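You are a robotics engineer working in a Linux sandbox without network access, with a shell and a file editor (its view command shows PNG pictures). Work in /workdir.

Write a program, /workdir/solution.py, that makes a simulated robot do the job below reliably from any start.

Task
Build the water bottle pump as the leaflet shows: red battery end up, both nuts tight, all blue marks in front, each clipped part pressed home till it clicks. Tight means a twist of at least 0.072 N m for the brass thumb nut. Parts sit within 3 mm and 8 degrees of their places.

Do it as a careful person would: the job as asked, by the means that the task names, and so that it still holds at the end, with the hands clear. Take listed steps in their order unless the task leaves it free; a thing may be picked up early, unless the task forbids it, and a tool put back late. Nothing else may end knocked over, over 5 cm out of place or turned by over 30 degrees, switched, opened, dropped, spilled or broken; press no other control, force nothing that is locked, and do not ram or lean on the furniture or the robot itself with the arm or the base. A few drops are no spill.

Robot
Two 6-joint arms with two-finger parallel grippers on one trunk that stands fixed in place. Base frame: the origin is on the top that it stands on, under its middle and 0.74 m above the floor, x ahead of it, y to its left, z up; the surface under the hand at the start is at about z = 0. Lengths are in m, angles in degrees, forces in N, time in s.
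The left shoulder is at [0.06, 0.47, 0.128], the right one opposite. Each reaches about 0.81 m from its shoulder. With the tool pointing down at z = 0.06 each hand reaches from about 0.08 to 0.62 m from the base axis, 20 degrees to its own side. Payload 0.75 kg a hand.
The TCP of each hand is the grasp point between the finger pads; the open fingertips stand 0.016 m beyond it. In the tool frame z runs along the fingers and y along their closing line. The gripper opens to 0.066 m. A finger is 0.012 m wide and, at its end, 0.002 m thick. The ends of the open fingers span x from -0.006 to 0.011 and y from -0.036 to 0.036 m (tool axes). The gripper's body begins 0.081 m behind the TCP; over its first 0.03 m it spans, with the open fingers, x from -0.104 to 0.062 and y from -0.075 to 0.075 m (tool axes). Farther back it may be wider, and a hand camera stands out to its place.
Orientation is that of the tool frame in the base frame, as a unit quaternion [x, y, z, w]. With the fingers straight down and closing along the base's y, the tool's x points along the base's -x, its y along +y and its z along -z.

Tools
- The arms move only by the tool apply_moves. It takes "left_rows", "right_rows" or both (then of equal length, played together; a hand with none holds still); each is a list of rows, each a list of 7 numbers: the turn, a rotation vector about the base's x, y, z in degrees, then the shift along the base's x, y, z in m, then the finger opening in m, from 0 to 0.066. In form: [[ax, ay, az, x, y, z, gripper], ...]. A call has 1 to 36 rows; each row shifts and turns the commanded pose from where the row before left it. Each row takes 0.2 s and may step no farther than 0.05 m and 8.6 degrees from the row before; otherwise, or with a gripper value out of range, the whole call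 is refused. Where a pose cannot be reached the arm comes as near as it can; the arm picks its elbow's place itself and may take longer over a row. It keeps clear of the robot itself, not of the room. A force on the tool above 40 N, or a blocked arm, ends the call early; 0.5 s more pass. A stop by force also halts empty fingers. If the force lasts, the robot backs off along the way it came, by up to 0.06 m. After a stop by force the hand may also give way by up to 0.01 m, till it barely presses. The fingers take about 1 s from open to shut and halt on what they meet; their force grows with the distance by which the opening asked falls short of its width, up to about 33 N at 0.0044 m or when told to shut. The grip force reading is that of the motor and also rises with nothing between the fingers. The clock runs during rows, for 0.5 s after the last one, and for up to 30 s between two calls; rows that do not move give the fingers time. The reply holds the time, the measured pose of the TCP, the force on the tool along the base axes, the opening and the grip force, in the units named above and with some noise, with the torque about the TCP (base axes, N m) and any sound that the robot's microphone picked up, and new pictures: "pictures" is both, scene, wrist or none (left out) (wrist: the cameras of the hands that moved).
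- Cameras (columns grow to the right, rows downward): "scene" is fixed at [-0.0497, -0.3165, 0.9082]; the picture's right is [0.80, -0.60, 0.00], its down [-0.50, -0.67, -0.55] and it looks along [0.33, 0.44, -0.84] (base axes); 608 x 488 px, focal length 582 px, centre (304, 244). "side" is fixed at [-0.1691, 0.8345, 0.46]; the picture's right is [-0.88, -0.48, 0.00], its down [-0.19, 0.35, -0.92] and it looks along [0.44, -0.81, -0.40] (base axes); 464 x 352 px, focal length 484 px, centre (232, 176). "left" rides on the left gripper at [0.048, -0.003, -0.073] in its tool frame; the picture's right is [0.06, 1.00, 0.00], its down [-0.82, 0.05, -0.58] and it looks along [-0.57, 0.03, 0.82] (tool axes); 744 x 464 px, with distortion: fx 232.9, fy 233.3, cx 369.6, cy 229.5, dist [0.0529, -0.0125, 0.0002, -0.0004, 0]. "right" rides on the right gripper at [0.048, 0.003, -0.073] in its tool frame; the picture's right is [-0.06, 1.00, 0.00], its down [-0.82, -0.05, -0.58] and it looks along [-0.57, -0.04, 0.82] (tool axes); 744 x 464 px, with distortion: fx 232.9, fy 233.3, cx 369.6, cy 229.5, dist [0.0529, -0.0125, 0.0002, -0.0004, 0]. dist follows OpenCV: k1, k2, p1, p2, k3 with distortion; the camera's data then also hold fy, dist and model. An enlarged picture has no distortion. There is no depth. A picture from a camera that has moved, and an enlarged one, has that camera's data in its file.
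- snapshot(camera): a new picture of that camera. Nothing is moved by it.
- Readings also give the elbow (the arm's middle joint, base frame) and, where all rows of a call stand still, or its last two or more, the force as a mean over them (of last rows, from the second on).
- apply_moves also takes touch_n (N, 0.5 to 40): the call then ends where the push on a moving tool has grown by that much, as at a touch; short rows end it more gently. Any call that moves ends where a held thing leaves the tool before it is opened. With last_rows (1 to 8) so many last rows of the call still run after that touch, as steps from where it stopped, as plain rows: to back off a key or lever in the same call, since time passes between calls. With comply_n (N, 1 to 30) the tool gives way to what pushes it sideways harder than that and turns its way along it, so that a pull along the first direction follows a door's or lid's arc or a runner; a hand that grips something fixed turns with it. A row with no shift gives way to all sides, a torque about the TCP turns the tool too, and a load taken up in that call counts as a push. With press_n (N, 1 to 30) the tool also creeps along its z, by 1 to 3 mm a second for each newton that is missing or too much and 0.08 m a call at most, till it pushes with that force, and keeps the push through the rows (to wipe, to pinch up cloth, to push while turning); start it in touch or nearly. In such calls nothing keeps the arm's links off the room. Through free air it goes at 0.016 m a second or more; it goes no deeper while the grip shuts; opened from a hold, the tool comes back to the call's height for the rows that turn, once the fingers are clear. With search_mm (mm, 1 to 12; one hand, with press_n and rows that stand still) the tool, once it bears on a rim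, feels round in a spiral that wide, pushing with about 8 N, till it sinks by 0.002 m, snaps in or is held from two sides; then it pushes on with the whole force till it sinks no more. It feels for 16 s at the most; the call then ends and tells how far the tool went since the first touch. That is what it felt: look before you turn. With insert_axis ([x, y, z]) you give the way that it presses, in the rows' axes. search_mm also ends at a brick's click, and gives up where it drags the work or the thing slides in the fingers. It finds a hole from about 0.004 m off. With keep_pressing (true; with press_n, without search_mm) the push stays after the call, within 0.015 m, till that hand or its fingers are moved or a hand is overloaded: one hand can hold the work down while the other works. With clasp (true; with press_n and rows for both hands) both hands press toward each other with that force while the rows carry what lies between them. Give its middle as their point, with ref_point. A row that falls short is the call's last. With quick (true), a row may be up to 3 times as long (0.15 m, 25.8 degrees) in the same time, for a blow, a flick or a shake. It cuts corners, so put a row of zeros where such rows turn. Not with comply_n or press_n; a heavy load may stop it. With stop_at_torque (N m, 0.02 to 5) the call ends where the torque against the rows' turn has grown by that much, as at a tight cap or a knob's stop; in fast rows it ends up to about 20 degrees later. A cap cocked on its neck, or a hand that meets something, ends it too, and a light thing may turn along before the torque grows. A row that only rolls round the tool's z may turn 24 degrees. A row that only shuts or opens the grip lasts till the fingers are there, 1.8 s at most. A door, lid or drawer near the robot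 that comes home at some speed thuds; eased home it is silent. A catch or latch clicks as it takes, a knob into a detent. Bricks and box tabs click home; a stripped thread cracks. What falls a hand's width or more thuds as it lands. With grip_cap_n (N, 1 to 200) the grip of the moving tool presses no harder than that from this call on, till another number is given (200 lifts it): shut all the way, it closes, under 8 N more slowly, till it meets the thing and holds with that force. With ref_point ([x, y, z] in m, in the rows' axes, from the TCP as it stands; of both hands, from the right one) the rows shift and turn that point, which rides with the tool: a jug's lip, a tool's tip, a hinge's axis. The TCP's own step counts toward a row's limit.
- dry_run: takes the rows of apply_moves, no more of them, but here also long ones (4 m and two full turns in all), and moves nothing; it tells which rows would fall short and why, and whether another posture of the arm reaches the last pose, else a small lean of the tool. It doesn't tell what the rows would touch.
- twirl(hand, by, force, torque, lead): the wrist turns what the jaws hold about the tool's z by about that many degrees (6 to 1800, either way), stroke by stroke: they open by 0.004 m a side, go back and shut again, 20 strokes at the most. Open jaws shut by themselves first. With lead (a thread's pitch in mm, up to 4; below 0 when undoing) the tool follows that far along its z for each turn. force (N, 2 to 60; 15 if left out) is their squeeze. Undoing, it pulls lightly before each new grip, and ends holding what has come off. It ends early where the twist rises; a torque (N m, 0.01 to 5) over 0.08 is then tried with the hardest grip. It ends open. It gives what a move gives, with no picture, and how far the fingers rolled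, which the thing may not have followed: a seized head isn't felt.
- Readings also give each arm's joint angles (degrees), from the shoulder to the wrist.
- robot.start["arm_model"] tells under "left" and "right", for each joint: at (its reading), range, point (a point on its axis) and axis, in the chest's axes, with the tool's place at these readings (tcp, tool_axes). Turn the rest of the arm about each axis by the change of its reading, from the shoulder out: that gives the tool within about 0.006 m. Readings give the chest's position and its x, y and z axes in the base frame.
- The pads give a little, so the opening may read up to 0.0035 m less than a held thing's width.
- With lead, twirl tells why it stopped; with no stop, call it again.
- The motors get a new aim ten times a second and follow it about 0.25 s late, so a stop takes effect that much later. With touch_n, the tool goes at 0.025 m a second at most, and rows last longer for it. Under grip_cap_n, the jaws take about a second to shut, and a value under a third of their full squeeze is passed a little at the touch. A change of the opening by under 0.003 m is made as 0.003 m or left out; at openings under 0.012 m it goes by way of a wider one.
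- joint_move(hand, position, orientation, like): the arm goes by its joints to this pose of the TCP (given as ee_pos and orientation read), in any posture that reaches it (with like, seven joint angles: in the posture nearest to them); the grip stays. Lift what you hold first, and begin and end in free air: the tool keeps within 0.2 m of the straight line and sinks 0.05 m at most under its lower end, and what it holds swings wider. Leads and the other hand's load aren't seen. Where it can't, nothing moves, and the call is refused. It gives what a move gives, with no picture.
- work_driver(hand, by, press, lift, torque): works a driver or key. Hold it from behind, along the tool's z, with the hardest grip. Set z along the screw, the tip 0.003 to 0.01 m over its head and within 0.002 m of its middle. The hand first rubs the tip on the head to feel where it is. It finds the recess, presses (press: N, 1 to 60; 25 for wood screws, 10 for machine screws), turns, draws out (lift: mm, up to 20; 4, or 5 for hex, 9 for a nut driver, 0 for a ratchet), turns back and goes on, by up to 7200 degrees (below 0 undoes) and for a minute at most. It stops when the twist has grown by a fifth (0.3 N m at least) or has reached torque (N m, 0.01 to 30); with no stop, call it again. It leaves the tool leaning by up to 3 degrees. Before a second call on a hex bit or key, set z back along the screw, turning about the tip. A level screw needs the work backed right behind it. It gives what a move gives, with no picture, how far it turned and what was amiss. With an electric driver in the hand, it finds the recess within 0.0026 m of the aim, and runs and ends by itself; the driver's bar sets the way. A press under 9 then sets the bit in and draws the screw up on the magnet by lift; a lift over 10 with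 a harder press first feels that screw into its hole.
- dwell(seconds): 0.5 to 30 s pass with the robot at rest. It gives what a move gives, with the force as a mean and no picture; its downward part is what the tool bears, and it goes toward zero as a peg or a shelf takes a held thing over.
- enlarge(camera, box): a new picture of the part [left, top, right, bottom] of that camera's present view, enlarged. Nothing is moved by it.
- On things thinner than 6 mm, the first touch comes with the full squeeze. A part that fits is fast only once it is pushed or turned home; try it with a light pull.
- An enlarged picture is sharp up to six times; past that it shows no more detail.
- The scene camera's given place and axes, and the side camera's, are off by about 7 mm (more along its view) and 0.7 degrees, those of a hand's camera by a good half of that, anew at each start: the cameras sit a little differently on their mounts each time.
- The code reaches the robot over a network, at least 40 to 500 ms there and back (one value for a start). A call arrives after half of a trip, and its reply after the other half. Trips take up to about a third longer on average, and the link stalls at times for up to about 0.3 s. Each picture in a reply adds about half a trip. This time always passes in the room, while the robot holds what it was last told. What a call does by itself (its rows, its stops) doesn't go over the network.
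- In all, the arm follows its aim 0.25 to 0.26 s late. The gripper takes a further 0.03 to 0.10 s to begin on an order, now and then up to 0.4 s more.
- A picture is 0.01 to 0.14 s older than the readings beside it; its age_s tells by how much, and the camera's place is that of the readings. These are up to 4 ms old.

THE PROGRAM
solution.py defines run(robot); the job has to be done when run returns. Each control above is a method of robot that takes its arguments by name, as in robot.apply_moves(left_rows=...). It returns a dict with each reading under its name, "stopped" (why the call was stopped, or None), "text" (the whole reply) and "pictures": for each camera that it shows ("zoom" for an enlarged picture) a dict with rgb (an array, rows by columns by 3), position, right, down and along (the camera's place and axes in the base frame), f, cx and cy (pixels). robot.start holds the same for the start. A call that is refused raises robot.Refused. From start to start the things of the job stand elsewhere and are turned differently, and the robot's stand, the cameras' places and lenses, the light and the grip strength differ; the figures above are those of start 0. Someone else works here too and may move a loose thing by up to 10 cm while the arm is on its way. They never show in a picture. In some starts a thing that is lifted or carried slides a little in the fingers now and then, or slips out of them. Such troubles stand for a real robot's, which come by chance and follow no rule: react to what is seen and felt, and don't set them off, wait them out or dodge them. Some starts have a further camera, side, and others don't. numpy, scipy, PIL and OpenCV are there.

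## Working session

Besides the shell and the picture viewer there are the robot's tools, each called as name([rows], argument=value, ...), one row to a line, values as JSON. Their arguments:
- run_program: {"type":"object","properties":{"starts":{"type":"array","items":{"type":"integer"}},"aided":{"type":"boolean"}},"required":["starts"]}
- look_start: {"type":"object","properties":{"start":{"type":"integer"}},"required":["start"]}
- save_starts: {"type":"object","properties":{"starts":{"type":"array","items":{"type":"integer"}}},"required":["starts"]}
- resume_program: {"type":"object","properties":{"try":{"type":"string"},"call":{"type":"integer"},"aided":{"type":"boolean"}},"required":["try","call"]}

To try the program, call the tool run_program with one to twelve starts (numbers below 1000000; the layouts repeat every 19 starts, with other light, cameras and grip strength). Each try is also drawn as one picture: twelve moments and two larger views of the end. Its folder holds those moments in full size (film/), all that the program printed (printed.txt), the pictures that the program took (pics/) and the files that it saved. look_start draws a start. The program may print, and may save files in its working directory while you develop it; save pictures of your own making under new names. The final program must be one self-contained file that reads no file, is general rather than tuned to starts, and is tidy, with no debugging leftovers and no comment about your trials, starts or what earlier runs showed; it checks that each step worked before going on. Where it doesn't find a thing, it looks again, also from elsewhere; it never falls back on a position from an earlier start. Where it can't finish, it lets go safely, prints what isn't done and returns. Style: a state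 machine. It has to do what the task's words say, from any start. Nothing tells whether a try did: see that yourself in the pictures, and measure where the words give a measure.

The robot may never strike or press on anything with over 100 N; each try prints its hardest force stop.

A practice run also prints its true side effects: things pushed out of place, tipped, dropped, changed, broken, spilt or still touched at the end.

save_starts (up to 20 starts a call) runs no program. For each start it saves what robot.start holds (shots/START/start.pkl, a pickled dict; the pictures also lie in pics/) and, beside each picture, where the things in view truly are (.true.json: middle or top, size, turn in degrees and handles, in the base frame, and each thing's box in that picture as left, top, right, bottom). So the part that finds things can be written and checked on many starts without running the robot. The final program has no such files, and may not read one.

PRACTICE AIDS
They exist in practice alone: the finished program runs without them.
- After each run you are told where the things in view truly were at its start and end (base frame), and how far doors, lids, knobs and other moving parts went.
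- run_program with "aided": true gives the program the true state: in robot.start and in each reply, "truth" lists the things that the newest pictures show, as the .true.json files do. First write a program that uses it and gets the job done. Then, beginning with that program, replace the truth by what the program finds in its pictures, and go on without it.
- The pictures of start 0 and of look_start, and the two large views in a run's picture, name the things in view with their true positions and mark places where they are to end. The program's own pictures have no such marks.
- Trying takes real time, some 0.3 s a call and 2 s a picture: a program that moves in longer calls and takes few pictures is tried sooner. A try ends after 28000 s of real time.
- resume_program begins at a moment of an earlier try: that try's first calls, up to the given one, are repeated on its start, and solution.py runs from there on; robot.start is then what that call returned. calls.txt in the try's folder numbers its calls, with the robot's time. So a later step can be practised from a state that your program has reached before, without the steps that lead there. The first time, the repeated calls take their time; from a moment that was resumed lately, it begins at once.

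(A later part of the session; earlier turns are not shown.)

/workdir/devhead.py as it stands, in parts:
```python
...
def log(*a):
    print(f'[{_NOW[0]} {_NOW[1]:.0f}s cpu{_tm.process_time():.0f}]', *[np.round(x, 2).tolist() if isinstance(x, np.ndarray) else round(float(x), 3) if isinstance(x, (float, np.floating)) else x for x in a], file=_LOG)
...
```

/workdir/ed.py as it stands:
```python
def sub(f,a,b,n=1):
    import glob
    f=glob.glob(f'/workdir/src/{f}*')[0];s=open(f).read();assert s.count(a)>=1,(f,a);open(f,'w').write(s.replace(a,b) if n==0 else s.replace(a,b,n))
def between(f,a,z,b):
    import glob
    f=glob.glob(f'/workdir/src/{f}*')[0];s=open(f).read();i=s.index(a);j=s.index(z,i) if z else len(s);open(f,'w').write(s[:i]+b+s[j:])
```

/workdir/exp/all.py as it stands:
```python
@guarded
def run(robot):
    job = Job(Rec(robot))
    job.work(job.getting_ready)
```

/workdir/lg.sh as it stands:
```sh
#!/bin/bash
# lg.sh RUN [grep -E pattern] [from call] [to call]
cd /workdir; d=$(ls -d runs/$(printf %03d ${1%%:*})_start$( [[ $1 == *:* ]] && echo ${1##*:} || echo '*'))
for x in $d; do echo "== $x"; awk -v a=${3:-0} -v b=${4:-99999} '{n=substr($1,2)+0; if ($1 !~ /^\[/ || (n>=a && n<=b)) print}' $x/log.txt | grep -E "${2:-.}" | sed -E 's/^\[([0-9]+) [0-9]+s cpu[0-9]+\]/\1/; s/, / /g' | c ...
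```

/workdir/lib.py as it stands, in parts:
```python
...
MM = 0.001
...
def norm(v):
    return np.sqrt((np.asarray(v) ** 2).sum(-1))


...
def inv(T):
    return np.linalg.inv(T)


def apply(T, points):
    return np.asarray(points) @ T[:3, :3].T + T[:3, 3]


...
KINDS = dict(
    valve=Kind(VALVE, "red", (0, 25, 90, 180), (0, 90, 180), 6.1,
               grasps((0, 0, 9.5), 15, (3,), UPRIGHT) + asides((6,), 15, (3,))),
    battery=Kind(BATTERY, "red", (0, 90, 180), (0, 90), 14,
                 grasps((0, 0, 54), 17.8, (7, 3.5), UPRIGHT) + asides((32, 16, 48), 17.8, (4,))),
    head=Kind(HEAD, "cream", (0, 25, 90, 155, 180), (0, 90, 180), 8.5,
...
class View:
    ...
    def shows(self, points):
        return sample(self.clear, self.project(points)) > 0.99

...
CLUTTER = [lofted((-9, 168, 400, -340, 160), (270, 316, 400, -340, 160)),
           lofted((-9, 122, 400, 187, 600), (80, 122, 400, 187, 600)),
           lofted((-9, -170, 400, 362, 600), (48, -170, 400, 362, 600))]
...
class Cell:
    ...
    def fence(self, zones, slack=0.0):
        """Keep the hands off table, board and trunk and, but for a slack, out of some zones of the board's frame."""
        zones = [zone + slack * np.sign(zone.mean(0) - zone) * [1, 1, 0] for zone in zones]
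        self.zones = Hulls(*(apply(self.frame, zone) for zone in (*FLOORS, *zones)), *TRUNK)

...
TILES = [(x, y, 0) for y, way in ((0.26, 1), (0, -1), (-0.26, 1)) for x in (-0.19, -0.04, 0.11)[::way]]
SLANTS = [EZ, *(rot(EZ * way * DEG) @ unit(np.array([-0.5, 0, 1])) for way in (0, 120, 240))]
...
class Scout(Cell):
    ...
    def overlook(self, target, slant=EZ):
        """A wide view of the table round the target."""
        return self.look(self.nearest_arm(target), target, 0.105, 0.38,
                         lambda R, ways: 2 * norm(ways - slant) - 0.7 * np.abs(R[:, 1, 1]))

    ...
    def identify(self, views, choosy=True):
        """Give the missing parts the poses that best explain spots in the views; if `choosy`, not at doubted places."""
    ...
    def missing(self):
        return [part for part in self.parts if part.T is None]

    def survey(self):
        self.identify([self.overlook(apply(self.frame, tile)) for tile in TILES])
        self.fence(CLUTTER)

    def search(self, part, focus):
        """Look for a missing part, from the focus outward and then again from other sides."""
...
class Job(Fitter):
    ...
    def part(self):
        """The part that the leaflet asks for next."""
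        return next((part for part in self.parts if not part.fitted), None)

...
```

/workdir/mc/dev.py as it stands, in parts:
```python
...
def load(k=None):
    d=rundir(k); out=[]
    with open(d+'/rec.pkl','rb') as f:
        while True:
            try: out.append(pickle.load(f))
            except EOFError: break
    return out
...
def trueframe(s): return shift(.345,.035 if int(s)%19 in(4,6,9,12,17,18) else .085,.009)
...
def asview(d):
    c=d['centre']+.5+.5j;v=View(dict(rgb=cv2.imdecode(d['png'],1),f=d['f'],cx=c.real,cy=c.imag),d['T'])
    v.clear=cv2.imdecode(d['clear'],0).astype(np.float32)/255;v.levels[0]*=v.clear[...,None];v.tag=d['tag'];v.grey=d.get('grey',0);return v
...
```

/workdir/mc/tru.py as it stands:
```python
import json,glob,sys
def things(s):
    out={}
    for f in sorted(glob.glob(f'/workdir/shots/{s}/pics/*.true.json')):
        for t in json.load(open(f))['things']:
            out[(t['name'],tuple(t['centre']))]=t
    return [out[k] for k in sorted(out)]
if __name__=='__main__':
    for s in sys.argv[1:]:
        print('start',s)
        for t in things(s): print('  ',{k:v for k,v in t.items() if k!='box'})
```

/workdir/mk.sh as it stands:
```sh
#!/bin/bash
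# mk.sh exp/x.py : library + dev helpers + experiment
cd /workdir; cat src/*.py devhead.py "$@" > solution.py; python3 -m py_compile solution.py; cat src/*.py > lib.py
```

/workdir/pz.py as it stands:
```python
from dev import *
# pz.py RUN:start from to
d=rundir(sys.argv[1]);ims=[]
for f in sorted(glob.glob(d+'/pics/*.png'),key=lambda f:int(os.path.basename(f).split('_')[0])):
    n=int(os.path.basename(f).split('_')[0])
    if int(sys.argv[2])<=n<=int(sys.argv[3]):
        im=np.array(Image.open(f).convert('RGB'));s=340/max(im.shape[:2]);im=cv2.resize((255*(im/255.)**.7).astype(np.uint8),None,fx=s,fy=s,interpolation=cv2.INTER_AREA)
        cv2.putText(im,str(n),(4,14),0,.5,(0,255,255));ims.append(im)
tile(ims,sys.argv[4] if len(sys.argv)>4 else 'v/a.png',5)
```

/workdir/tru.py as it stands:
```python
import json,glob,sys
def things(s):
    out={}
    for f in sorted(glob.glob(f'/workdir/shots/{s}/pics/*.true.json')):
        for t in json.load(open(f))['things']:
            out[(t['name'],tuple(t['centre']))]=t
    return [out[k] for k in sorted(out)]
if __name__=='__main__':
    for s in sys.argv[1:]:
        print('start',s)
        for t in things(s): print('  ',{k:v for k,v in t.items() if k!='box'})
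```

View /workdir/runs/059_start129/film.png

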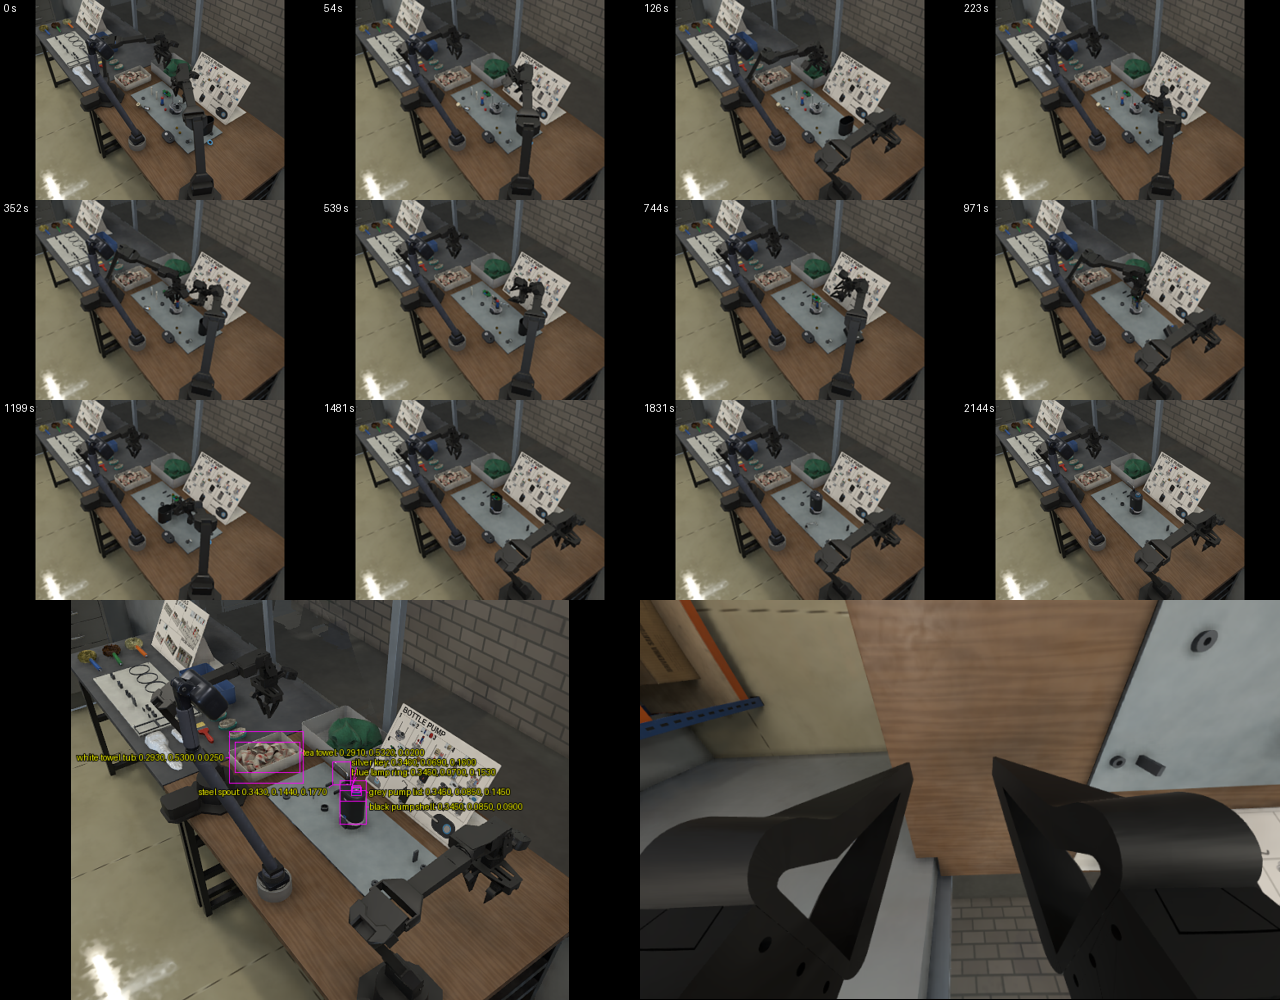

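```bash
cd /workdir && export OMP_NUM_THREADS=1 OPENBLAS_NUM_THREADS=1; grep -nE "thud|identif" runs/059_start129/log.txt | cut -c1-160 | head -40; for d in runs/0[45]*_start{15,34,53,72,91,110,148,167}; do [ -f $d/log.txt ] && echo $d && grep -E "identify shell" $d/log.txt | head -3; done 2>/dev/null; python3 pz.py 59:129 68 100
```

```text
30:[76 146s cpu8] identify circuit 0.634 3 1.0 [400.62, 246.65, 21.35]
31:[76 146s cpu8] identified circuit
32:[76 146s cpu9] identify valve 0.824 2 0.999 [300.61, 124.15, 9.35]
33:[76 146s cpu9] identified valve
34:[76 146s cpu9] identify battery 0.767 2 0.999 [315.81, 181.9, 9.16]
35:[76 146s cpu9] identified battery
36:[76 146s cpu10] identify ring 0.723 2 1.0 [351.77, -241.16, 4.47]
37:[76 146s cpu10] identified ring
38:[76 146s cpu10] identify nut 0.472 3 0.999 [263.27, -44.68, 9.29]
39:[76 146s cpu10] identified nut
40:[76 146s cpu10] identify nut 0.465 3 0.999 [254.2, -85.22, 9.53]
41:[76 146s cpu10] identified nut
42:[76 146s cpu11] identify head 0.626 1 0.984 [186.43, 261.36, 4.17]
43:[76 146s cpu11] identified head
44:[76 146s cpu11] identify shell 0.557 1 0.869 [416.15, -230.41, 36.21]
45:[76 146s cpu12] identify lid 0.211 1 0.836 [411.24, -151.26, 37.99]
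46:[76 146s cpu12] identified shell
47:[76 146s cpu14] identify lid 0.603 1 0.994 [178.87, -72.75, 4.72]
48:[76 146s cpu14] identified lid
49:[76 146s cpu14] identify motor 0.517 2 1.0 [219.83, 182.28, 20.47]
50:[76 146s cpu15] identify spacer 0.265 2 0.729 [201.69, 212.03, 21.8]
51:[76 146s cpu17] identify spout 0.27 1 0.489 [204.13, 203.87, 10.61]
52:[76 146s cpu18] identify key 0.317 2 0.556 [214.64, 204.64, 20.23]
53:[76 146s cpu18] identified motor
54:[76 146s cpu18] identify spacer 0.43 1 0.384 [410.19, 122.36, 9.34]
55:[76 146s cpu21] identify spout 0.457 1 0.907 [382.78, 107.06, 9.34]
56:[76 146s cpu21] identify key 0.328 1 0.233 [437.44, 118.25, 21.47]
57:[76 146s cpu21] identified spout
58:[76 146s cpu21] identify spacer 0.249 1 0.672 [260.7, -167.93, 10.6]
59:[76 146s cpu22] identify key 0.374 1 0.94 [272.68, -175.54, 8.88]
60:[76 146s cpu22] identified key
61:[76 146s cpu22] identify spacer 0.757 1 0.999 [315.33, 306.39, 9.21]
62:[76 146s cpu22] identified spacer
63:[76 146s cpu22] identify spacer 0.681 1 0.999 [315.63, 246.35, 9.14]
64:[76 146s cpu22] identified spacer
499:[579 1073s cpu88] identify shell 0.442 1 0.852 [393.73, -187.43, 13.61]
500:[579 1073s cpu88] identified shell
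566:[652 1221s cpu119] identify shell 0.412 1 0.801 [437.19, -355.95, 37.35]
567:[652 1221s cpu119] identified shell
570:[660 1256s cpu144] identify shell 0.404 1 0.916 [442.86, -314.65, 28.31]
runs/040_start72
[76 139s cpu12] identify shell 0.26 1 0.705 [353.77, -225.99, 37.72]
[76 139s cpu15] identify shell 0.68 1 0.983 [390.48, -160.49, 8.19]
runs/044_start91
[76 146s cpu10] identify shell 0.75 1 0.994 [378.2, -153.94, 8.15]
runs/047_start110
[76 142s cpu13] identify shell 0.388 1 0.999 [353.83, -230.18, 40.87]
[575 1044s cpu71] identify shell 0.84 1 0.967 [341.13, -171.96, 39.91]
runs/053_start148
[80 136s cpu14] identify shell 0.249 1 0.993 [360.36, -172.08, 6.37]
[80 136s cpu15] identify shell 0.8 1 0.983 [374.38, -175.54, 8.67]
runs/055_start167
[76 135s cpu10] identify shell 0.336 1 0.633 [342.92, -236.11, 38.71]
[76 135s cpu13] identify shell 0.631 1 0.975 [387.25, -170.3, 8.16]
```

View /workdir/v/a.png

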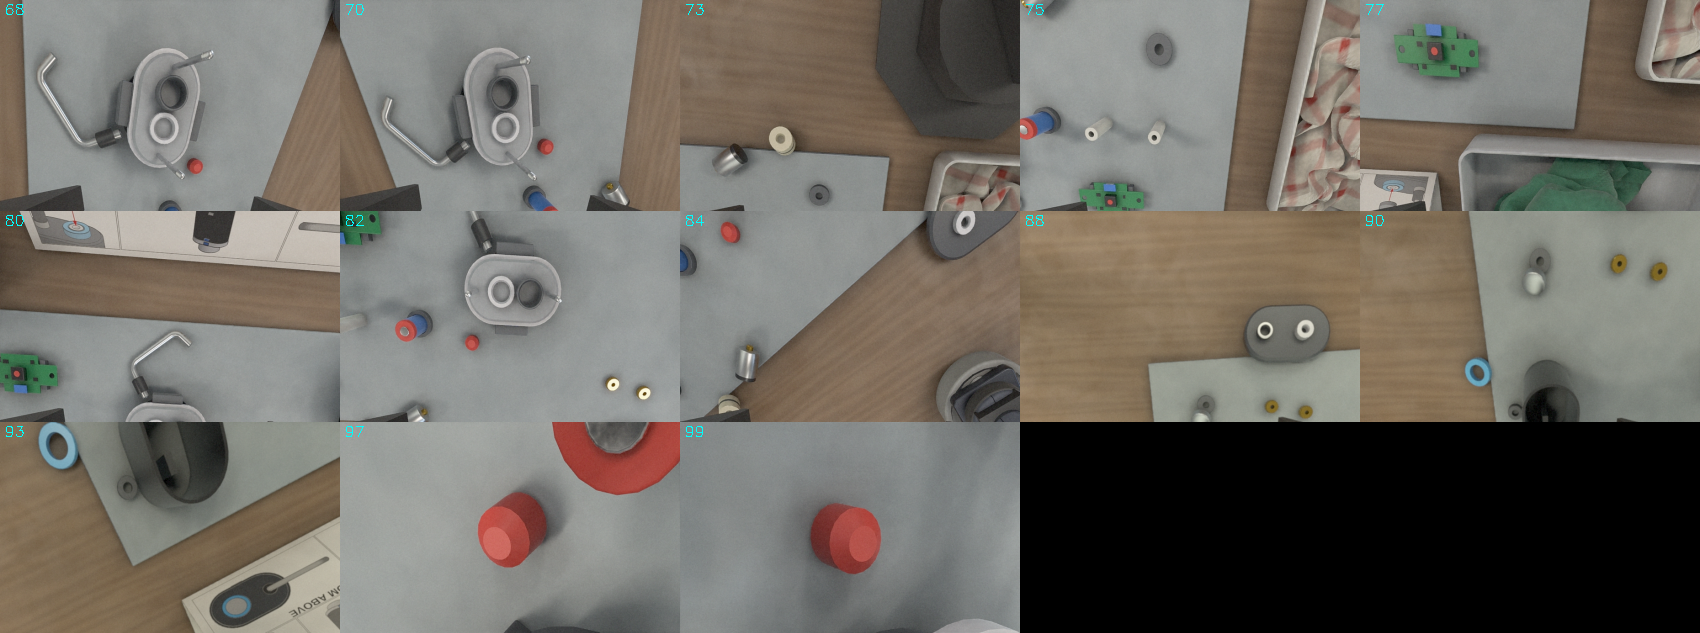

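```bash
cd /workdir && export OMP_NUM_THREADS=1 OPENBLAS_NUM_THREADS=1; cat > t52.py <<'EOF'
from dev import *
import re,collections
from tru import things
cut=collections.Counter();n=0
for d in sorted(glob.glob('runs/04[4578]_*')+glob.glob('runs/05[1459]_*')):
    if not os.path.exists(d+'/views.pkl'): continue
    s=int(d.split('start')[1]);fs=sorted(glob.glob(d+'/ck_*.pkl'),key=lambda f:int(f.split('_')[-1][:-4]))
    with open(d+'/views.pkl','rb') as f:
        while (k:=pickle.load(f))['tag'][0]!='identify': pass
    D=pickle.load(open(f"{d}/ck_{k['call']}.pkl",'rb'));views=[asview(v) for v in k['views']];n+=1
    X=trueframe(s)@inv(D['cell']['frame']);TT=things(s%19);out=[]
    for p in D['parts']:
        sh=KINDS[p['name']].shape
        if p['T'] is None: out.append(p['name']+':MISSING');continue
        m=apply(X@p['T'],sh.middle);c=[t['centre'] for t in TT if p['name'] in t['name']]
        e=min(norm(m-np.array(c)))/MM if c else -1
        vis=max(v.shows(apply(p['T'],sh.hull)).mean() for v in views)
        if vis<.9: cut[p['name']]+=1
        if e>9: out.append(f"{p['name']}:{e:.0f}mm vis{vis:.2f}")
    if out: print(d[5:],s%19,*out)
print(n,cut)
EOF
python3 t52.py
```

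```text
044_start95 0 spout:15mm vis1.00
045_start102 7 spout:10mm vis1.00
045_start103 8 key:14mm vis1.00
045_start76 0 spout:15mm vis1.00
047_start108 13 key:11mm vis1.00
047_start110 15 shell:37mm vis0.90
047_start111 16 spout:13mm vis1.00
047_start113 18 spout:9mm vis1.00
047_start114 0 spout:17mm vis1.00
048_start111 16 spout:11mm vis1.00
048_start121 7 spout:10mm vis1.00
051_start132 18 battery:MISSING
051_start133 0 spout:11mm vis1.00
054_start165 13 spacer:415mm vis1.00 spout:437mm vis1.00
055_start170 18 shell:13mm vis1.00
055_start171 0 spout:15mm vis1.00
059_start126 12 spout:10mm vis0.95
059_start129 15 shell:39mm vis0.94
059_start190 0 spout:15mm vis1.00
96 Counter({'shell': 20, 'spout': 13})
```

```bash
cd /workdir && python3 - <<'EOF'
from ed import *
between('g_','    def survey(self):','    def search','''    def survey(self):
        """Look over the work area, again at the shell, which few views hold whole, and again for what is missing."""
        tiles, shell = apply(self.frame, TILES), next(part for part in self.parts if part.name == "shell")
        self.identify([self.overlook(tile) for tile in tiles])
        if shell.T is not None:
            view, shell.T = self.overlook(shell.middle), None
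            self.identify([view])
        for tile in tiles:
            if self.missing():
                self.identify([self.overlook(tile, SLANTS[1])])
        self.fence(CLUTTER)

''')
EOF
for a in "126 212 260" "128 228 262" "206 255 290" "191 398 430" "192 545 575"; do set -- $a; W=210 ./lg.sh 59:$1 "" $2 $3 | grep -v "approach\|STATE\|dwell\|glance"; done
```

```text
== runs/059_start126
220   sink 4.0 [0.73 -0.92 7.57] [0.7 -0.2 1.5] 
221   sink 6.558 [0.39 -0.61 1.29] [-0.8 0.9 2.5] 
221 sunk head 0 1.286
222   press 6 [0.05 0.27 -0.37] [0.4 -0.9 10.3] 
223   press 11 [0.06 0.63 -0.82] [-0.9 -1.5 14.5] 
224    > apply_moves {} None ["left joints allow a turn about the tool's z of: [250.0 -90.0]" 'heard: snap']
224   press 16 [-0.7 0.83 -2.0] [0.5 -1.9 19.3] snap
231 pump 0.756 1130 [0.02 0.04 -0.72 0.23 0.33 -0.03] [0.0 0.0 0.39 0.13 -0.44 -0.32]
231 RESULT head 0.62 [0.27 -0.02 -0.0 0.02 0.11 -0.66]
236 fits [0.06 0.11 0.1]
236 inspect motor 0.115 [-1.95 -31.1 -0.91] [194.41 104.37 20.33] [-1.0 0.04 -0.01]
238 identify motor 0.528 1 0.929 [256.9 227.14 19.43]
238 identified motor
238 TROUBLE the motor was not where it was expected
244 fits [0.62 0.62 0.62]
244 inspect motor 0.598 [-0.19 -0.46 1.22] [250.17 208.42 20.57] [-1.0 0.0 0.0]
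244 plan motor 1.887 l(25,20 t45@71 x@-109 p45 c0.0 o7.0) l(33,6 t45@-90 x@-90 p45 c0.0 o3.0)
249 last look motor 0.704 158 [-0.11 0.04 -0.04 0.55 0.56 -0.18]
254 gripped 22.3 24.0 33.1
255    > apply_moves {} stopped in row 4 (left hand): the held thing left the tool; the commanded pose is now the measured one ["left joints allow a turn about the tool's z of: [320.0 -20.0]" 'stopped in row 4 
255 TROUBLE stopped in row 4 (left hand): the held thing left the tool; the commanded pose is now the measured one
258    > joint_move {'hand': 'left'} None []
260 identify motor 0.645 1 0.884 [255.79 227.36 21.53]
260 identified motor
== runs/059_start128
235 pump 0.455 1052 [0.09 0.16 -0.25 1.13 1.79 -0.75] [0.0 0.0 -1.05 -0.44 -0.92 0.66]
235 RESULT head 0.628 [0.01 -0.07 1.36 -1.77 0.04 1.32]
242   sink 4.0 [-0.42 -0.44 2.15] [-1.1 1.1 3.1] 
243   sink 4.0 [0.16 -0.84 1.83] [1.1 -0.5 10.5] 
244   sink 6.5 [0.38 -0.96 1.83] [0.4 -1.4 12.6] 
245   press 8 [-0.33 -0.19 1.95] [-1.1 1.9 7.8] 
246   press 14 [-0.65 0.15 1.74] [0.0 1.1 12.4] 
247   press 20 [-0.72 0.06 1.56] [0.4 2.2 18.5] 
248    > apply_moves {} None ["left joints allow a turn about the tool's z of: [310.0 -30.0]" 'heard: snap']
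248   press 25 [-0.39 -0.16 0.56] [-0.3 1.4 19.9] snap
253 fits [0.04 0.11 0.1]
253 inspect motor 0.115 [16.08 -11.73 -4.06] [272.76 76.2 17.8] [-1.0 0.06 -0.0]
255 identify motor 0.471 1 0.644 [291.71 7.11 20.72]
255 identified motor
255 TROUBLE the motor was not where it was expected
261 fits [0.59 0.6 0.61]
261 inspect motor 0.583 [0.42 -1.07 -0.38] [286.91 24.72 20.4] [-1.0 -0.0 0.0]
261 plan motor 3.568 l(29,2 t15@15 x@-165 p90 c0.3 o4.5) l(22,11 t0@70 x@-110 p90 c0.3 o7.0) l(21,12 t45@-20 x@-20 p45 c0.0 o7.0) l(33,10 t45@-91 x@89 p45 c0.0 o3.0)
== runs/059_start206
255   press 6 [0.1 0.0 0.0] [0.2 0.1 6.7] 
256   press 11 [0.05 0.12 -0.17] [1.1 0.0 11.7] 
257   press 16 [0.14 0.35 -0.38] [0.8 -1.5 16.0] 
264 pump 0.701 1140 [0.01 -0.09 -0.21 0.71 -0.59 -0.17] [0.0 0.0 -0.08 -0.34 -0.56 -0.14]
264 RESULT head 0.621 [-0.07 0.27 -0.05 0.27 0.12 0.5]
271   sink 4.0 [0.27 -0.38 1.52] [0.1 -1.2 3.4] 
272   sink 4.0 [0.48 -0.95 1.33] [0.8 -0.1 9.7] 
273   sink 6.5 [0.4 -1.1 1.05] [-1.0 -0.9 11.8] 
274   press 8 [0.0 -0.53 1.05] [1.8 -2.3 9.3] 
275   press 14 [-0.39 -0.0 1.04] [-1.4 -0.2 13.2] 
276    > apply_moves {} None ["left joints allow a turn about the tool's z of: [310.0 -30.0]" 'heard: snap']
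276   press 20 [-0.0 -0.2 -0.06] [2.6 -3.8 16.2] snap
281 fits [0.03 0.09 0.13]
281 inspect motor 0.13 [10.75 -28.76 0.57] [279.99 92.22 20.81] [-1.0 -0.0 -0.05]
283 identify motor 0.611 1 0.766 [232.31 38.3 21.89]
283 identified motor
283 TROUBLE the motor was not where it was expected
289 fits [0.66 0.65 0.67]
289 inspect motor 0.646 [-0.08 -0.86 -0.41] [249.37 28.35 21.2] [-1.0 0.0 0.0]
289 plan motor 2.768 l(25,3 t0@-28 x@152 p90 c0.0 o7.0) l(23,12 t0@-170 x@-20 p90 c0.0 o7.0) l(22,13 t45@-20 x@-20 p45 c0.0 o7.0) l(34,11 t45@-90 x@90 p45 c0.0 o3.0)
== runs/059_start191
400   sink 4.0 [0.06 -0.46 10.12] [3.7 -4.9 4.1] 
401   sink 4.946 [0.52 -0.9 10.13] [1.5 -3.7 7.2] 
402   sink 6.5 [0.6 -0.89 10.15] [1.7 -2.3 9.6] 
402 sunk circuit 0 10.152
406   sink 4.0 [-0.38 0.28 8.03] [1.9 -2.0 2.1] 
407   sink 6.9 [0.17 0.13 1.23] [1.6 -1.3 3.1] 
408   sink 4.0 [0.62 -0.0 1.04] [1.2 -2.1 10.0] 
409   sink 6.5 [0.78 -0.25 0.95] [1.3 -0.4 13.0] 
409 sunk circuit 1 0.947
416 pump 0.58 710 [0.0 0.04 0.36 0.08 0.03 0.26] [0.0 0.0 -0.23 0.3 -0.56 -0.79]
416 RESULT circuit 0.455 [0.57 0.24 -0.1 0.63 -0.02 -1.01]
420 fits [0.0 0.0 0.0]
420 inspect nut 0.0 [2.0 -0.52 0.39] [258.16 -98.85 13.3] [-0.09 -0.12 0.99]
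422 identify nut 0.56 1 0.999 [217.95 -31.18 9.76]
422 identified nut
422 TROUBLE the nut was not where it was expected
428 fits [0.75 0.75 0.74]
428 inspect nut 0.735 [-0.53 0.62 -0.93] [217.36 -30.41 13.82] [-0.0 -0.0 1.0]
428 plan nut 0.385 l(22,-3 t0@-170 x@-176 p0 c0.0 o7.0) l(34,11 t0@0 x@-180 p0 c0.0 o3.0)
== runs/059_start192
545    > apply_moves {'stop_at_torque': 0.288} None ["left joints allow a turn about the tool's z of: [0.0 -340.0]"]
545   stroke 167.202 [0.28 -0.05 -1.62] [0.1 -0.9 0.1] [0.15 0.09 0.04] 13.3 
547   centre [0.28 0.61 -1.72] 0.376 [0.7 -0.1 -0.9]
549   tighten -154.683 0.07 0.05 12.4
550   tighten -140.736 0.02 0.05 12.4
551   tighten -126.768 0.06 0.05 12.4
552   tighten -112.845 0.13 0.05 12.4
553   tighten -98.743 0.09 0.05 12.4
554   tighten -84.845 0.07 0.05 12.4
555   tighten -70.763 0.09 0.05 12.4
556   tighten -56.681 0.13 0.05 12.4
557   tighten -42.66 0.15 0.05 12.4
558   tighten -28.885 0.21 0.05 12.4
559   tighten -14.952 0.23 0.05 12.6
559   stroke -14.952 [-0.15 -0.36 -1.45] [-1.5 0.8 1.4] [0.08 0.09 0.23] 12.6 
566 fits [0.0 0.0 0.0]
566 inspect nut 0.0 [-2.18 0.32 3.49] [233.9 -116.19 18.57] [0.2 -0.04 0.98]
568 identify nut 0.635 1 0.999 [261.06 -68.91 18.88]
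568 identified nut
568 TROUBLE the nut was not where it was expected
574 fits [0.73 0.77 0.73]
574 inspect nut 0.776 [-1.22 1.59 -10.0] [260.08 -67.81 13.85] [0.0 0.0 1.0]
574 plan nut 0.489 l(26,-7 t0@18 x@15 p0 c0.0 o7.0) l(34,5 t0@0 x@178 p0 c0.0 o3.0)
```

```bash
cd /workdir && for a in "126 648 680" "84 738 760" "192 228 240" "190 755 772"; do set -- $a; W=200 ./lg.sh 59:$1 "" $2 $3 | grep -v "STATE\|dwell"; done
```

```text
== runs/059_start126
652 fits [0.75 0.76 0.76]
652 inspect shell 0.755 [-0.25 -0.54 0.75] [421.55 -127.75 37.83] [1.0 0.0 -0.0]
652 mark 0.0 0.792
652 mark 0.0 0.792
652 shove shell 0.537 [1.04 -28.98 0.0] -13.218 r(46,-6 t15@-30 x@-81 p82 c0 o7.0)
654 glance shell 0.821 79 [0.13 0.02 0.14 -0.07 -0.29 0.01]
655   approach 24.0 [1.6 1.07 1.11] [0.76 -0.7 0.52] [4.6 5.0 0.8]
656 glance shell 0.723 76 [0.08 -0.01 0.12 0.12 -0.04 -0.22]
657   approach 12.0 [-0.97 -1.27 -3.66] [0.16 0.01 -0.41] [-6.0 -6.3 -0.6]
658 glance shell 0.701 72 [0.02 -0.01 0.08 -0.01 -0.26 -0.16]
659   approach 0.0 [-0.4 2.34 2.54] [0.42 -0.21 -0.36] [0.0 -1.3 0.4]
660   approach 29.0 [0.15 3.33 0.11] [-0.29 0.38 -0.46] [6.9 7.9 -0.3]
661   approach 14.5 [-1.65 2.34 0.76] [-0.23 0.64 -0.45] [6.8 7.1 -0.1]
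662   approach 0.0 [-1.95 10.07 8.48] [1.02 -0.41 0.28] [8.4 10.3 3.0]
662 TROUBLE the right hand has met something
669 fits [0.26 0.78 0.78]
669 inspect shell 0.764 [8.4 -13.49 0.08] [421.38 -154.34 37.91] [1.0 -0.0 0.0]
673 fits [0.67 0.67 0.67]
673 inspect shell 0.651 [0.21 0.03 -0.34] [421.59 -154.31 37.57] [1.0 0.0 -0.0]
673 mark 0.0 0.787
673 mark 0.0 0.787
673 plan shell 2.286 r(46,-21 t44@83 x@83 p46 c0.24 o7.0) r(19,3 t46@120 x@-60 p46 c0.24 o7.0) l(23,5 t0@0 x@-150 p0 c0.0 o4.5) l(33,4 t0@0 x@-90 p0 c0.0 o3.0)
675 glance shell 0.765 205 [0.12 0.11 -0.14 -0.22 0.13 0.73]
676   approach 24.0 [1.28 1.22 2.81] [-0.21 0.96 0.17] [1.0 0.2 -1.7]
677 last look shell 0.73 202 [0.12 0.06 -0.13 0.13 0.23 0.59]
678   approach 15.0 [0.57 -0.61 -1.51] [0.12 -0.23 -0.39] [-1.4 0.3 1.7]
679   approach 9.0 [1.32 -0.43 -0.02] [0.09 -0.17 -0.1] [-4.8 0.0 0.3]
680   approach 4.0 [0.51 -0.26 -0.76] [-0.16 -0.48 -0.4] [-2.0 -0.4 1.4]
== runs/059_start84
743 fits [0.58 0.58 0.58]
743 inspect lid 0.572 [0.25 -0.03 -0.77] [317.02 -39.38 21.51] [0.0 -0.0 1.0]
743 plan lid 0.451 l(32,-4 t0@-2 x@90 p0 c0.0 o4.5) l(34,9 t0@0 x@89 p0 c0.0 o3.0)
746 glance lid 0.698 456 [-0.14 0.11 -0.0 -0.37 -0.1 0.48]
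747   approach 24.0 [-0.61 1.35 -9.36] [0.41 0.25 -0.09] [4.8 -10.7 -0.4]
748 last look lid 0.704 454 [-0.07 0.1 0.01 -0.27 -0.14 0.44]
749   approach 15.0 [1.35 -1.81 7.95] [-0.5 -0.31 -0.09] [-3.5 7.8 0.0]
749 TROUBLE the left hand has met something
756 fits [0.64 0.64 0.64]
756 inspect lid 0.635 [-0.12 -0.18 -0.12] [316.66 -39.68 21.82] [-0.0 -0.0 1.0]
756 plan lid 1.057 l(32,-4 t0@-135 x@90 p0 c0.0 o4.5) l(34,9 t0@0 x@89 p0 c0.0 o3.0)
759 glance lid 0.705 456 [-0.14 0.1 0.05 -0.09 0.12 -0.06]
760   approach 24.0 [1.53 -0.61 0.64] [-0.08 -0.4 -0.04] [4.2 -6.9 0.7]
== runs/059_start192
230 glance motor 0.529 186 [0.11 0.09 0.1 -0.17 -0.88 0.21]
231   approach 24.0 [0.23 -0.31 0.62] [0.21 0.3 -0.7] [-0.5 2.9 -0.7]
232 last look motor 0.526 186 [0.12 0.1 0.12 -0.04 -0.9 0.16]
233   approach 15.0 [-0.63 -0.02 -0.01] [-0.02 0.46 -0.16] [-1.7 3.3 -0.1]
234   approach 9.0 [0.1 0.35 0.1] [-0.03 0.65 0.04] [-0.4 2.9 -1.1]
235   approach 4.0 [0.28 -1.52 1.24] [-0.65 0.23 -0.4] [-0.2 -1.0 2.5]
236 TROUBLE the left arm has fallen short
240    > joint_move {'hand': 'left'} None []
== runs/059_start190
755   approach 32.0 [2.03 0.34 1.41] [0.3 -1.09 0.24] [0.7 0.6 1.5]
756 glance spout 0.434 302 [-0.23 0.26 0.04 -0.1 0.27 -0.74]
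757   approach 24.0 [0.56 1.38 -1.46] [-0.38 0.46 -0.05] [-5.3 -3.1 -0.2]
758 last look spout 0.457 301 [-0.24 0.29 0.05 -0.09 0.27 -0.59]
759   approach 15.0 [-0.31 1.56 -1.01] [0.44 -0.37 0.14] [0.4 0.9 2.3]
760   approach 9.0 [-1.33 1.47 -0.97] [0.29 -0.36 0.26] [0.6 1.0 1.0]
761   approach 4.0 [-1.42 0.66 -0.02] [0.38 -0.42 0.31] [0.6 0.6 2.3]
762   approach 0.0 [-0.39 0.81 -0.25] [-0.02 0.15 0.26] [-5.7 -2.8 0.1]
763 gripped 13.3 14.7 33.3
764    > apply_moves {} stopped in row 4 (right hand): the held thing left the tool; the commanded pose is now the measured one ["right joints allow a turn about the tool's z of: [220.0 -120.0]" 'stop
764 TROUBLE stopped in row 4 (right hand): the held thing left the tool; the commanded pose is now the measured one
767    > joint_move {'hand': 'right'} None []
769 identify spout 0.437 1 0.992 [497.66 -179.83 -1.92]
769 identified spout
```

```bash
cd /workdir && python3 - <<'EOF'
import glob,re
import numpy as np
for run in ('048','051','054','055','059'):
    E=[]
    for d in sorted(glob.glob(f'runs/{run}_*')):
        L=open(d+'/log.txt').read().splitlines()
        for i,l in enumerate(L):
            if 'last look' in l and (m:=re.search(r'approach 24.0 (\[.*?\])',L[i-1])): E.append(np.linalg.norm(eval(m.group(1))))
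    print(run,len(E),np.percentile(E,[50,90,97,100]).round(1))
EOF
W=220 ./lg.sh 59:192 "" 222 256 | grep -v "STATE\|dwell"; sed -n '/def send/,/def follow/p' src/e_arm.py;  sed -n '/def follow/,/def slide/p' src/e_arm.py
```

```text
048 233 [1.4 2.5 3.5 8.1]
051 190 [1.6 2.6 4.  5.4]
054 235 [1.4 2.6 3.6 6.8]
055 227 [ 1.6  3.4  6.6 13.5]
059 234 [1.6 3.  4.3 9.5]
== runs/059_start192
222    > apply_moves {} None ["left joints allow a turn about the tool's z of: [310.0 -30.0]" 'heard: snap']
222   press 20 [0.54 0.92 0.79] [-0.4 -0.1 18.6] snap
227 fits [0.37 0.38 0.16]
227 inspect motor 0.368 [-0.04 0.21 0.5] [230.24 428.76 11.61] [-1.0 -0.0 0.0]
227 plan motor 4.723 l(23,41 t30@40 x@130 p90 c0.55 o2.5) l(23,12 t0@-170 x@-20 p90 c0.55 o7.0) l(22,12 t45@-20 x@-20 p45 c0.0 o7.0) l(34,10 t45@-90 x@90 p45 c0.0 o3.0)
230 glance motor 0.529 186 [0.11 0.09 0.1 -0.17 -0.88 0.21]
231   approach 24.0 [0.23 -0.31 0.62] [0.21 0.3 -0.7] [-0.5 2.9 -0.7]
232 last look motor 0.526 186 [0.12 0.1 0.12 -0.04 -0.9 0.16]
233   approach 15.0 [-0.63 -0.02 -0.01] [-0.02 0.46 -0.16] [-1.7 3.3 -0.1]
234   approach 9.0 [0.1 0.35 0.1] [-0.03 0.65 0.04] [-0.4 2.9 -1.1]
235   approach 4.0 [0.28 -1.52 1.24] [-0.65 0.23 -0.4] [-0.2 -1.0 2.5]
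236 TROUBLE the left arm has fallen short
240    > joint_move {'hand': 'left'} None []
244 fits [0.38 0.39 0.37]
244 inspect motor 0.374 [0.33 0.8 -0.28] [230.56 428.69 11.44] [-1.0 0.0 0.0]
244 plan motor 5.994 l(24,42 t42@147 x@-62 p50 c0.55 o2.5) l(22,12 t40@-20 x@160 p50 c0.55 o7.0) l(22,12 t45@-20 x@-20 p45 c0.0 o7.0) l(34,10 t45@-90 x@90 p45 c0.0 o3.0)
246 glance motor 0.543 170 [-0.17 -0.14 -0.06 -0.56 0.11 -0.16]
247   approach 32.0 [1.24 -0.68 0.21] [-0.12 0.06 -0.37] [0.6 -1.0 1.5]
248 glance motor 0.582 165 [-0.19 -0.16 -0.07 -0.81 -0.04 -0.09]
249   approach 24.0 [-0.14 0.28 -0.06] [-0.02 0.1 -0.36] [1.2 -1.1 1.1]
250 last look motor 0.565 165 [-0.16 -0.13 0.01 -0.72 0.23 0.06]
251   approach 15.0 [0.05 0.71 -0.26] [0.06 0.28 -0.46] [0.7 0.8 0.4]
252   approach 9.0 [0.59 -0.89 0.32] [-0.23 0.18 -0.57] [0.6 -0.4 1.3]
253   approach 4.0 [-0.82 0.31 0.25] [-0.11 0.25 -0.57] [1.9 0.1 1.4]
254   approach 0.0 [0.43 -0.25 -0.2] [-0.15 0.13 -0.75] [1.6 -0.4 1.8]
255 gripped 22.8 24.0 32.4
    def send(self, aims, **options):
        self.queue(aims)
        rows, self.rows = self.rows, []
        for first in range(0, len(rows), 36):
            self.note(self.robot.apply_moves(**{self.name + "_rows": rows[first:first + 36]}, **options))
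            if self.reply["stopped"] or "out of reach" in self.reply["text"]:
                self.aim, self.astray = self.aim_for(self.q), True
                raise Trouble(self.reply["stopped"] or f"the {self.name} arm has fallen short")

    def take_aim(self):
        """Make the commanded pose known by commanding the present one; only in free air."""
        aim = self.aim_for(self.q)
        T = self.chain.forward(aim)
        self.note(self.robot.joint_move(hand=self.name, position=T[:3, 3].tolist(), like=self.chain.to_reading(aim),
                                        orientation=Rotation.from_matrix(T[:3, :3]).as_quat().tolist()))
        self.aim, self.astray = aim, False

    def follow(self, path, speed=0.22):
    def follow(self, path, speed=0.22):
        """Go through joint readings, slowing down toward the last."""
        self.trim, self.lessons, self.goal = np.zeros(6), 0, path[-1]
        if self.astray:
            self.take_aim()
        path = np.array([self.q, *path])
        legs = np.diff(path, axis=0)
        twists = np.array([self.chain.jacobian(q + leg / 2) @ leg for q, leg in zip(path, legs)])
        marks = np.r_[0, np.cumsum(np.maximum(norm(twists[:, 3:]), 0.32 * norm(twists[:, :3])) + 1e-9)]
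        aims = []
        for mark in paced(marks[-1], speed):
            i = min(np.searchsorted(marks, mark), len(legs)) - 1
            q = path[i] + legs[i] * (mark - marks[i]) / (marks[i + 1] - marks[i])
            aims.append(self.aim_for(q, np.sign(legs[i])))
        self.send(aims + aims[-1:])

    def slide(self, move, speed=0.08, first=np.zeros(6), point=FINGERTIP, free=True):
```

```bash
cd /workdir && ./mk.sh exp/all.py && cp -r src src_ctx16b && python3 final.py && cp final_solution.py solution.py && python3 -m py_compile solution.py && wc -l solution.py && md5sum solution.py && awk 'length>120' solution.py | head; grep -nE "trace\(|keep\(|checkpoint|open\(" solution.py | head; diff <(cat runs/056_start187/solution.py) solution.py
```

```text
unused: ['_', 'run']
undefined: []
local unused distance {'far'}
local unused cost {'R'}
2443 lines; 0 over 120; longest 120
2443 solution.py
f122f9290601ff9d94ea40b95ba90583  solution.py
667:    def trace(self, points, tangents):
763:            pixels, normals = view.trace(points, tangents[shown])
789:    pixels, normals = view.trace(points, tangents)
839:        scores = response(edges, *view.trace(apply(T, points) + places, apply(T, tangents))).mean(-1).astype(np.float32)
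1333:            reach, seen = 1.8 * np.sqrt(np.trace(doubt[3:, 3:])), known
1460:            scores += response(edges, *view.trace(points + steps[:, None, None] * ray, tangents)).mean(1)
953c953
<         self.part, self.hold, self.grasp = None, None, None
---
>         self.part, self.hold, self.grasp, self.offers = None, None, None, 0
1468a1469,1479
> def fit_swung(views, shape, T, lever, others):
>     """Fit a part that may have swung far about a point at -lever from its middle."""
>     fits = []
>     for view in views:
>         rough = fit_part([view], shape, T, spread_of(15, 3, lever=lever), 0.4 * shape.radius, others,
>                          tries=4, guesses=150).T
>         rough = ranged(views, shape, rough, unit(apply(rough, shape.middle) - view.eye))
>         fits.append(fit_part(views, shape, rough, spread_of(6, 4), 0, others))
>     return max(fits, key=merit)
> 
> 
1569c1580,1588
<         self.identify([self.overlook(apply(self.frame, tile)) for tile in TILES])
---
>         """Look over the work area, again at the shell, which few views hold whole, and again for what is missing."""
>         tiles, shell = apply(self.frame, TILES), next(part for part in self.parts if part.name == "shell")
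>         self.identify([self.overlook(tile) for tile in tiles])
>         if shell.T is not None:
>             view, shell.T = self.overlook(shell.middle), None
>             self.identify([view])
>         for tile in tiles:
>             if self.missing():
>                 self.identify([self.overlook(tile, SLANTS[1])])
1710c1729,1730
<     REGRASP = 0.9
---
>     # The cost of a new grasp, and how often a hand offers its part to the other before it puts the part down instead.
>     REGRASP, OFFERS = 0.9, 3
1719c1739,1740
<         meetings = MEETINGS @ shift(*-part.shape.middle) if part.kind.passed and not self.unsure else ()
---
>         passable = part.kind.passed and not self.unsure and not (holder and holder.offers == self.OFFERS)
>         meetings = MEETINGS @ shift(*-part.shape.middle) if passable else ()
1933c1954,1963
<     def close_in(self, arm, tool, way, least, stop):
---
>     def glance(self, arm, part, reach, least):
>         """The pose of a part that the hand is closing in on; a fit that scores under `least` means that it is gone."""
>         view = arm.view(ball(part.middle, part.shape.radius + 6 * MM))
>         fit = fit_part([view], part.shape, part.T, spread_of(0.3, 0.4), reach, self.screens(arm, [part]),
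>                        paint_weight=0.3)
>         if fit.score < least and fit.count > 25:
>             raise Trouble(f"the {part.name} has been moved")
>         return part.T if fit.score < least else fit.T
> 
>     def close_in(self, arm, tool, way, least, stop, watched=None):
1938,1939c1968,1971
<         stops = np.linspace(max(distance - 0.008, stop), stop, 1 + max(0, int((distance - stop + 0.006) / 0.018)))
<         arm.approach(tool, way, stops / MM)
---
>         for left in np.linspace(max(distance - 0.008, stop), stop, 1 + max(0, int((distance - stop + 0.006) / 0.018))):
>             if watched and left < 0.05:
>                 self.glance(arm, watched, 4 * MM, 0.17)
>             arm.approach(tool, way, [left / MM])
1948,1955c1980,1981
<         self.close_in(arm, touch.tool, way, STANDOFF, 0.024)
<         view = arm.view(ball(part.middle, part.shape.radius + 6 * MM))
<         fit = fit_part([view], part.shape, part.T, spread_of(0.3, 0.4), 2 * MM, self.screens(arm, [part]),
<                        paint_weight=0.3)
<         if fit.score > 0.3:
<             part.T = fit.T
<         elif fit.count > 25:
<             raise Trouble(f"the {part.name} has been moved")
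---
>         self.close_in(arm, touch.tool, way, STANDOFF, 0.024, part)
>         part.T = self.glance(arm, part, 2 * MM, 0.3)
1969c1995
<         arm.part, arm.grasp = part, grasp
---
>         arm.part, arm.grasp, arm.offers = part, grasp, 0
1994a2021,2023
>         if views and second.score < 0.4 and not part.kind.round:
>             swung = fit_swung([*views, own], part.shape, arm.load.T, lever, screens)
>             T = swung.T if swung.score > 1.2 * second.score else T
2037c2066
<         self.close_in(arm, touch.tool, touch.tool[:3, 2], STANDOFF, 0)
---
>         self.close_in(arm, touch.tool, touch.tool[:3, 2], STANDOFF, 0, part)
2044a2074
>         giver.offers += 1
```

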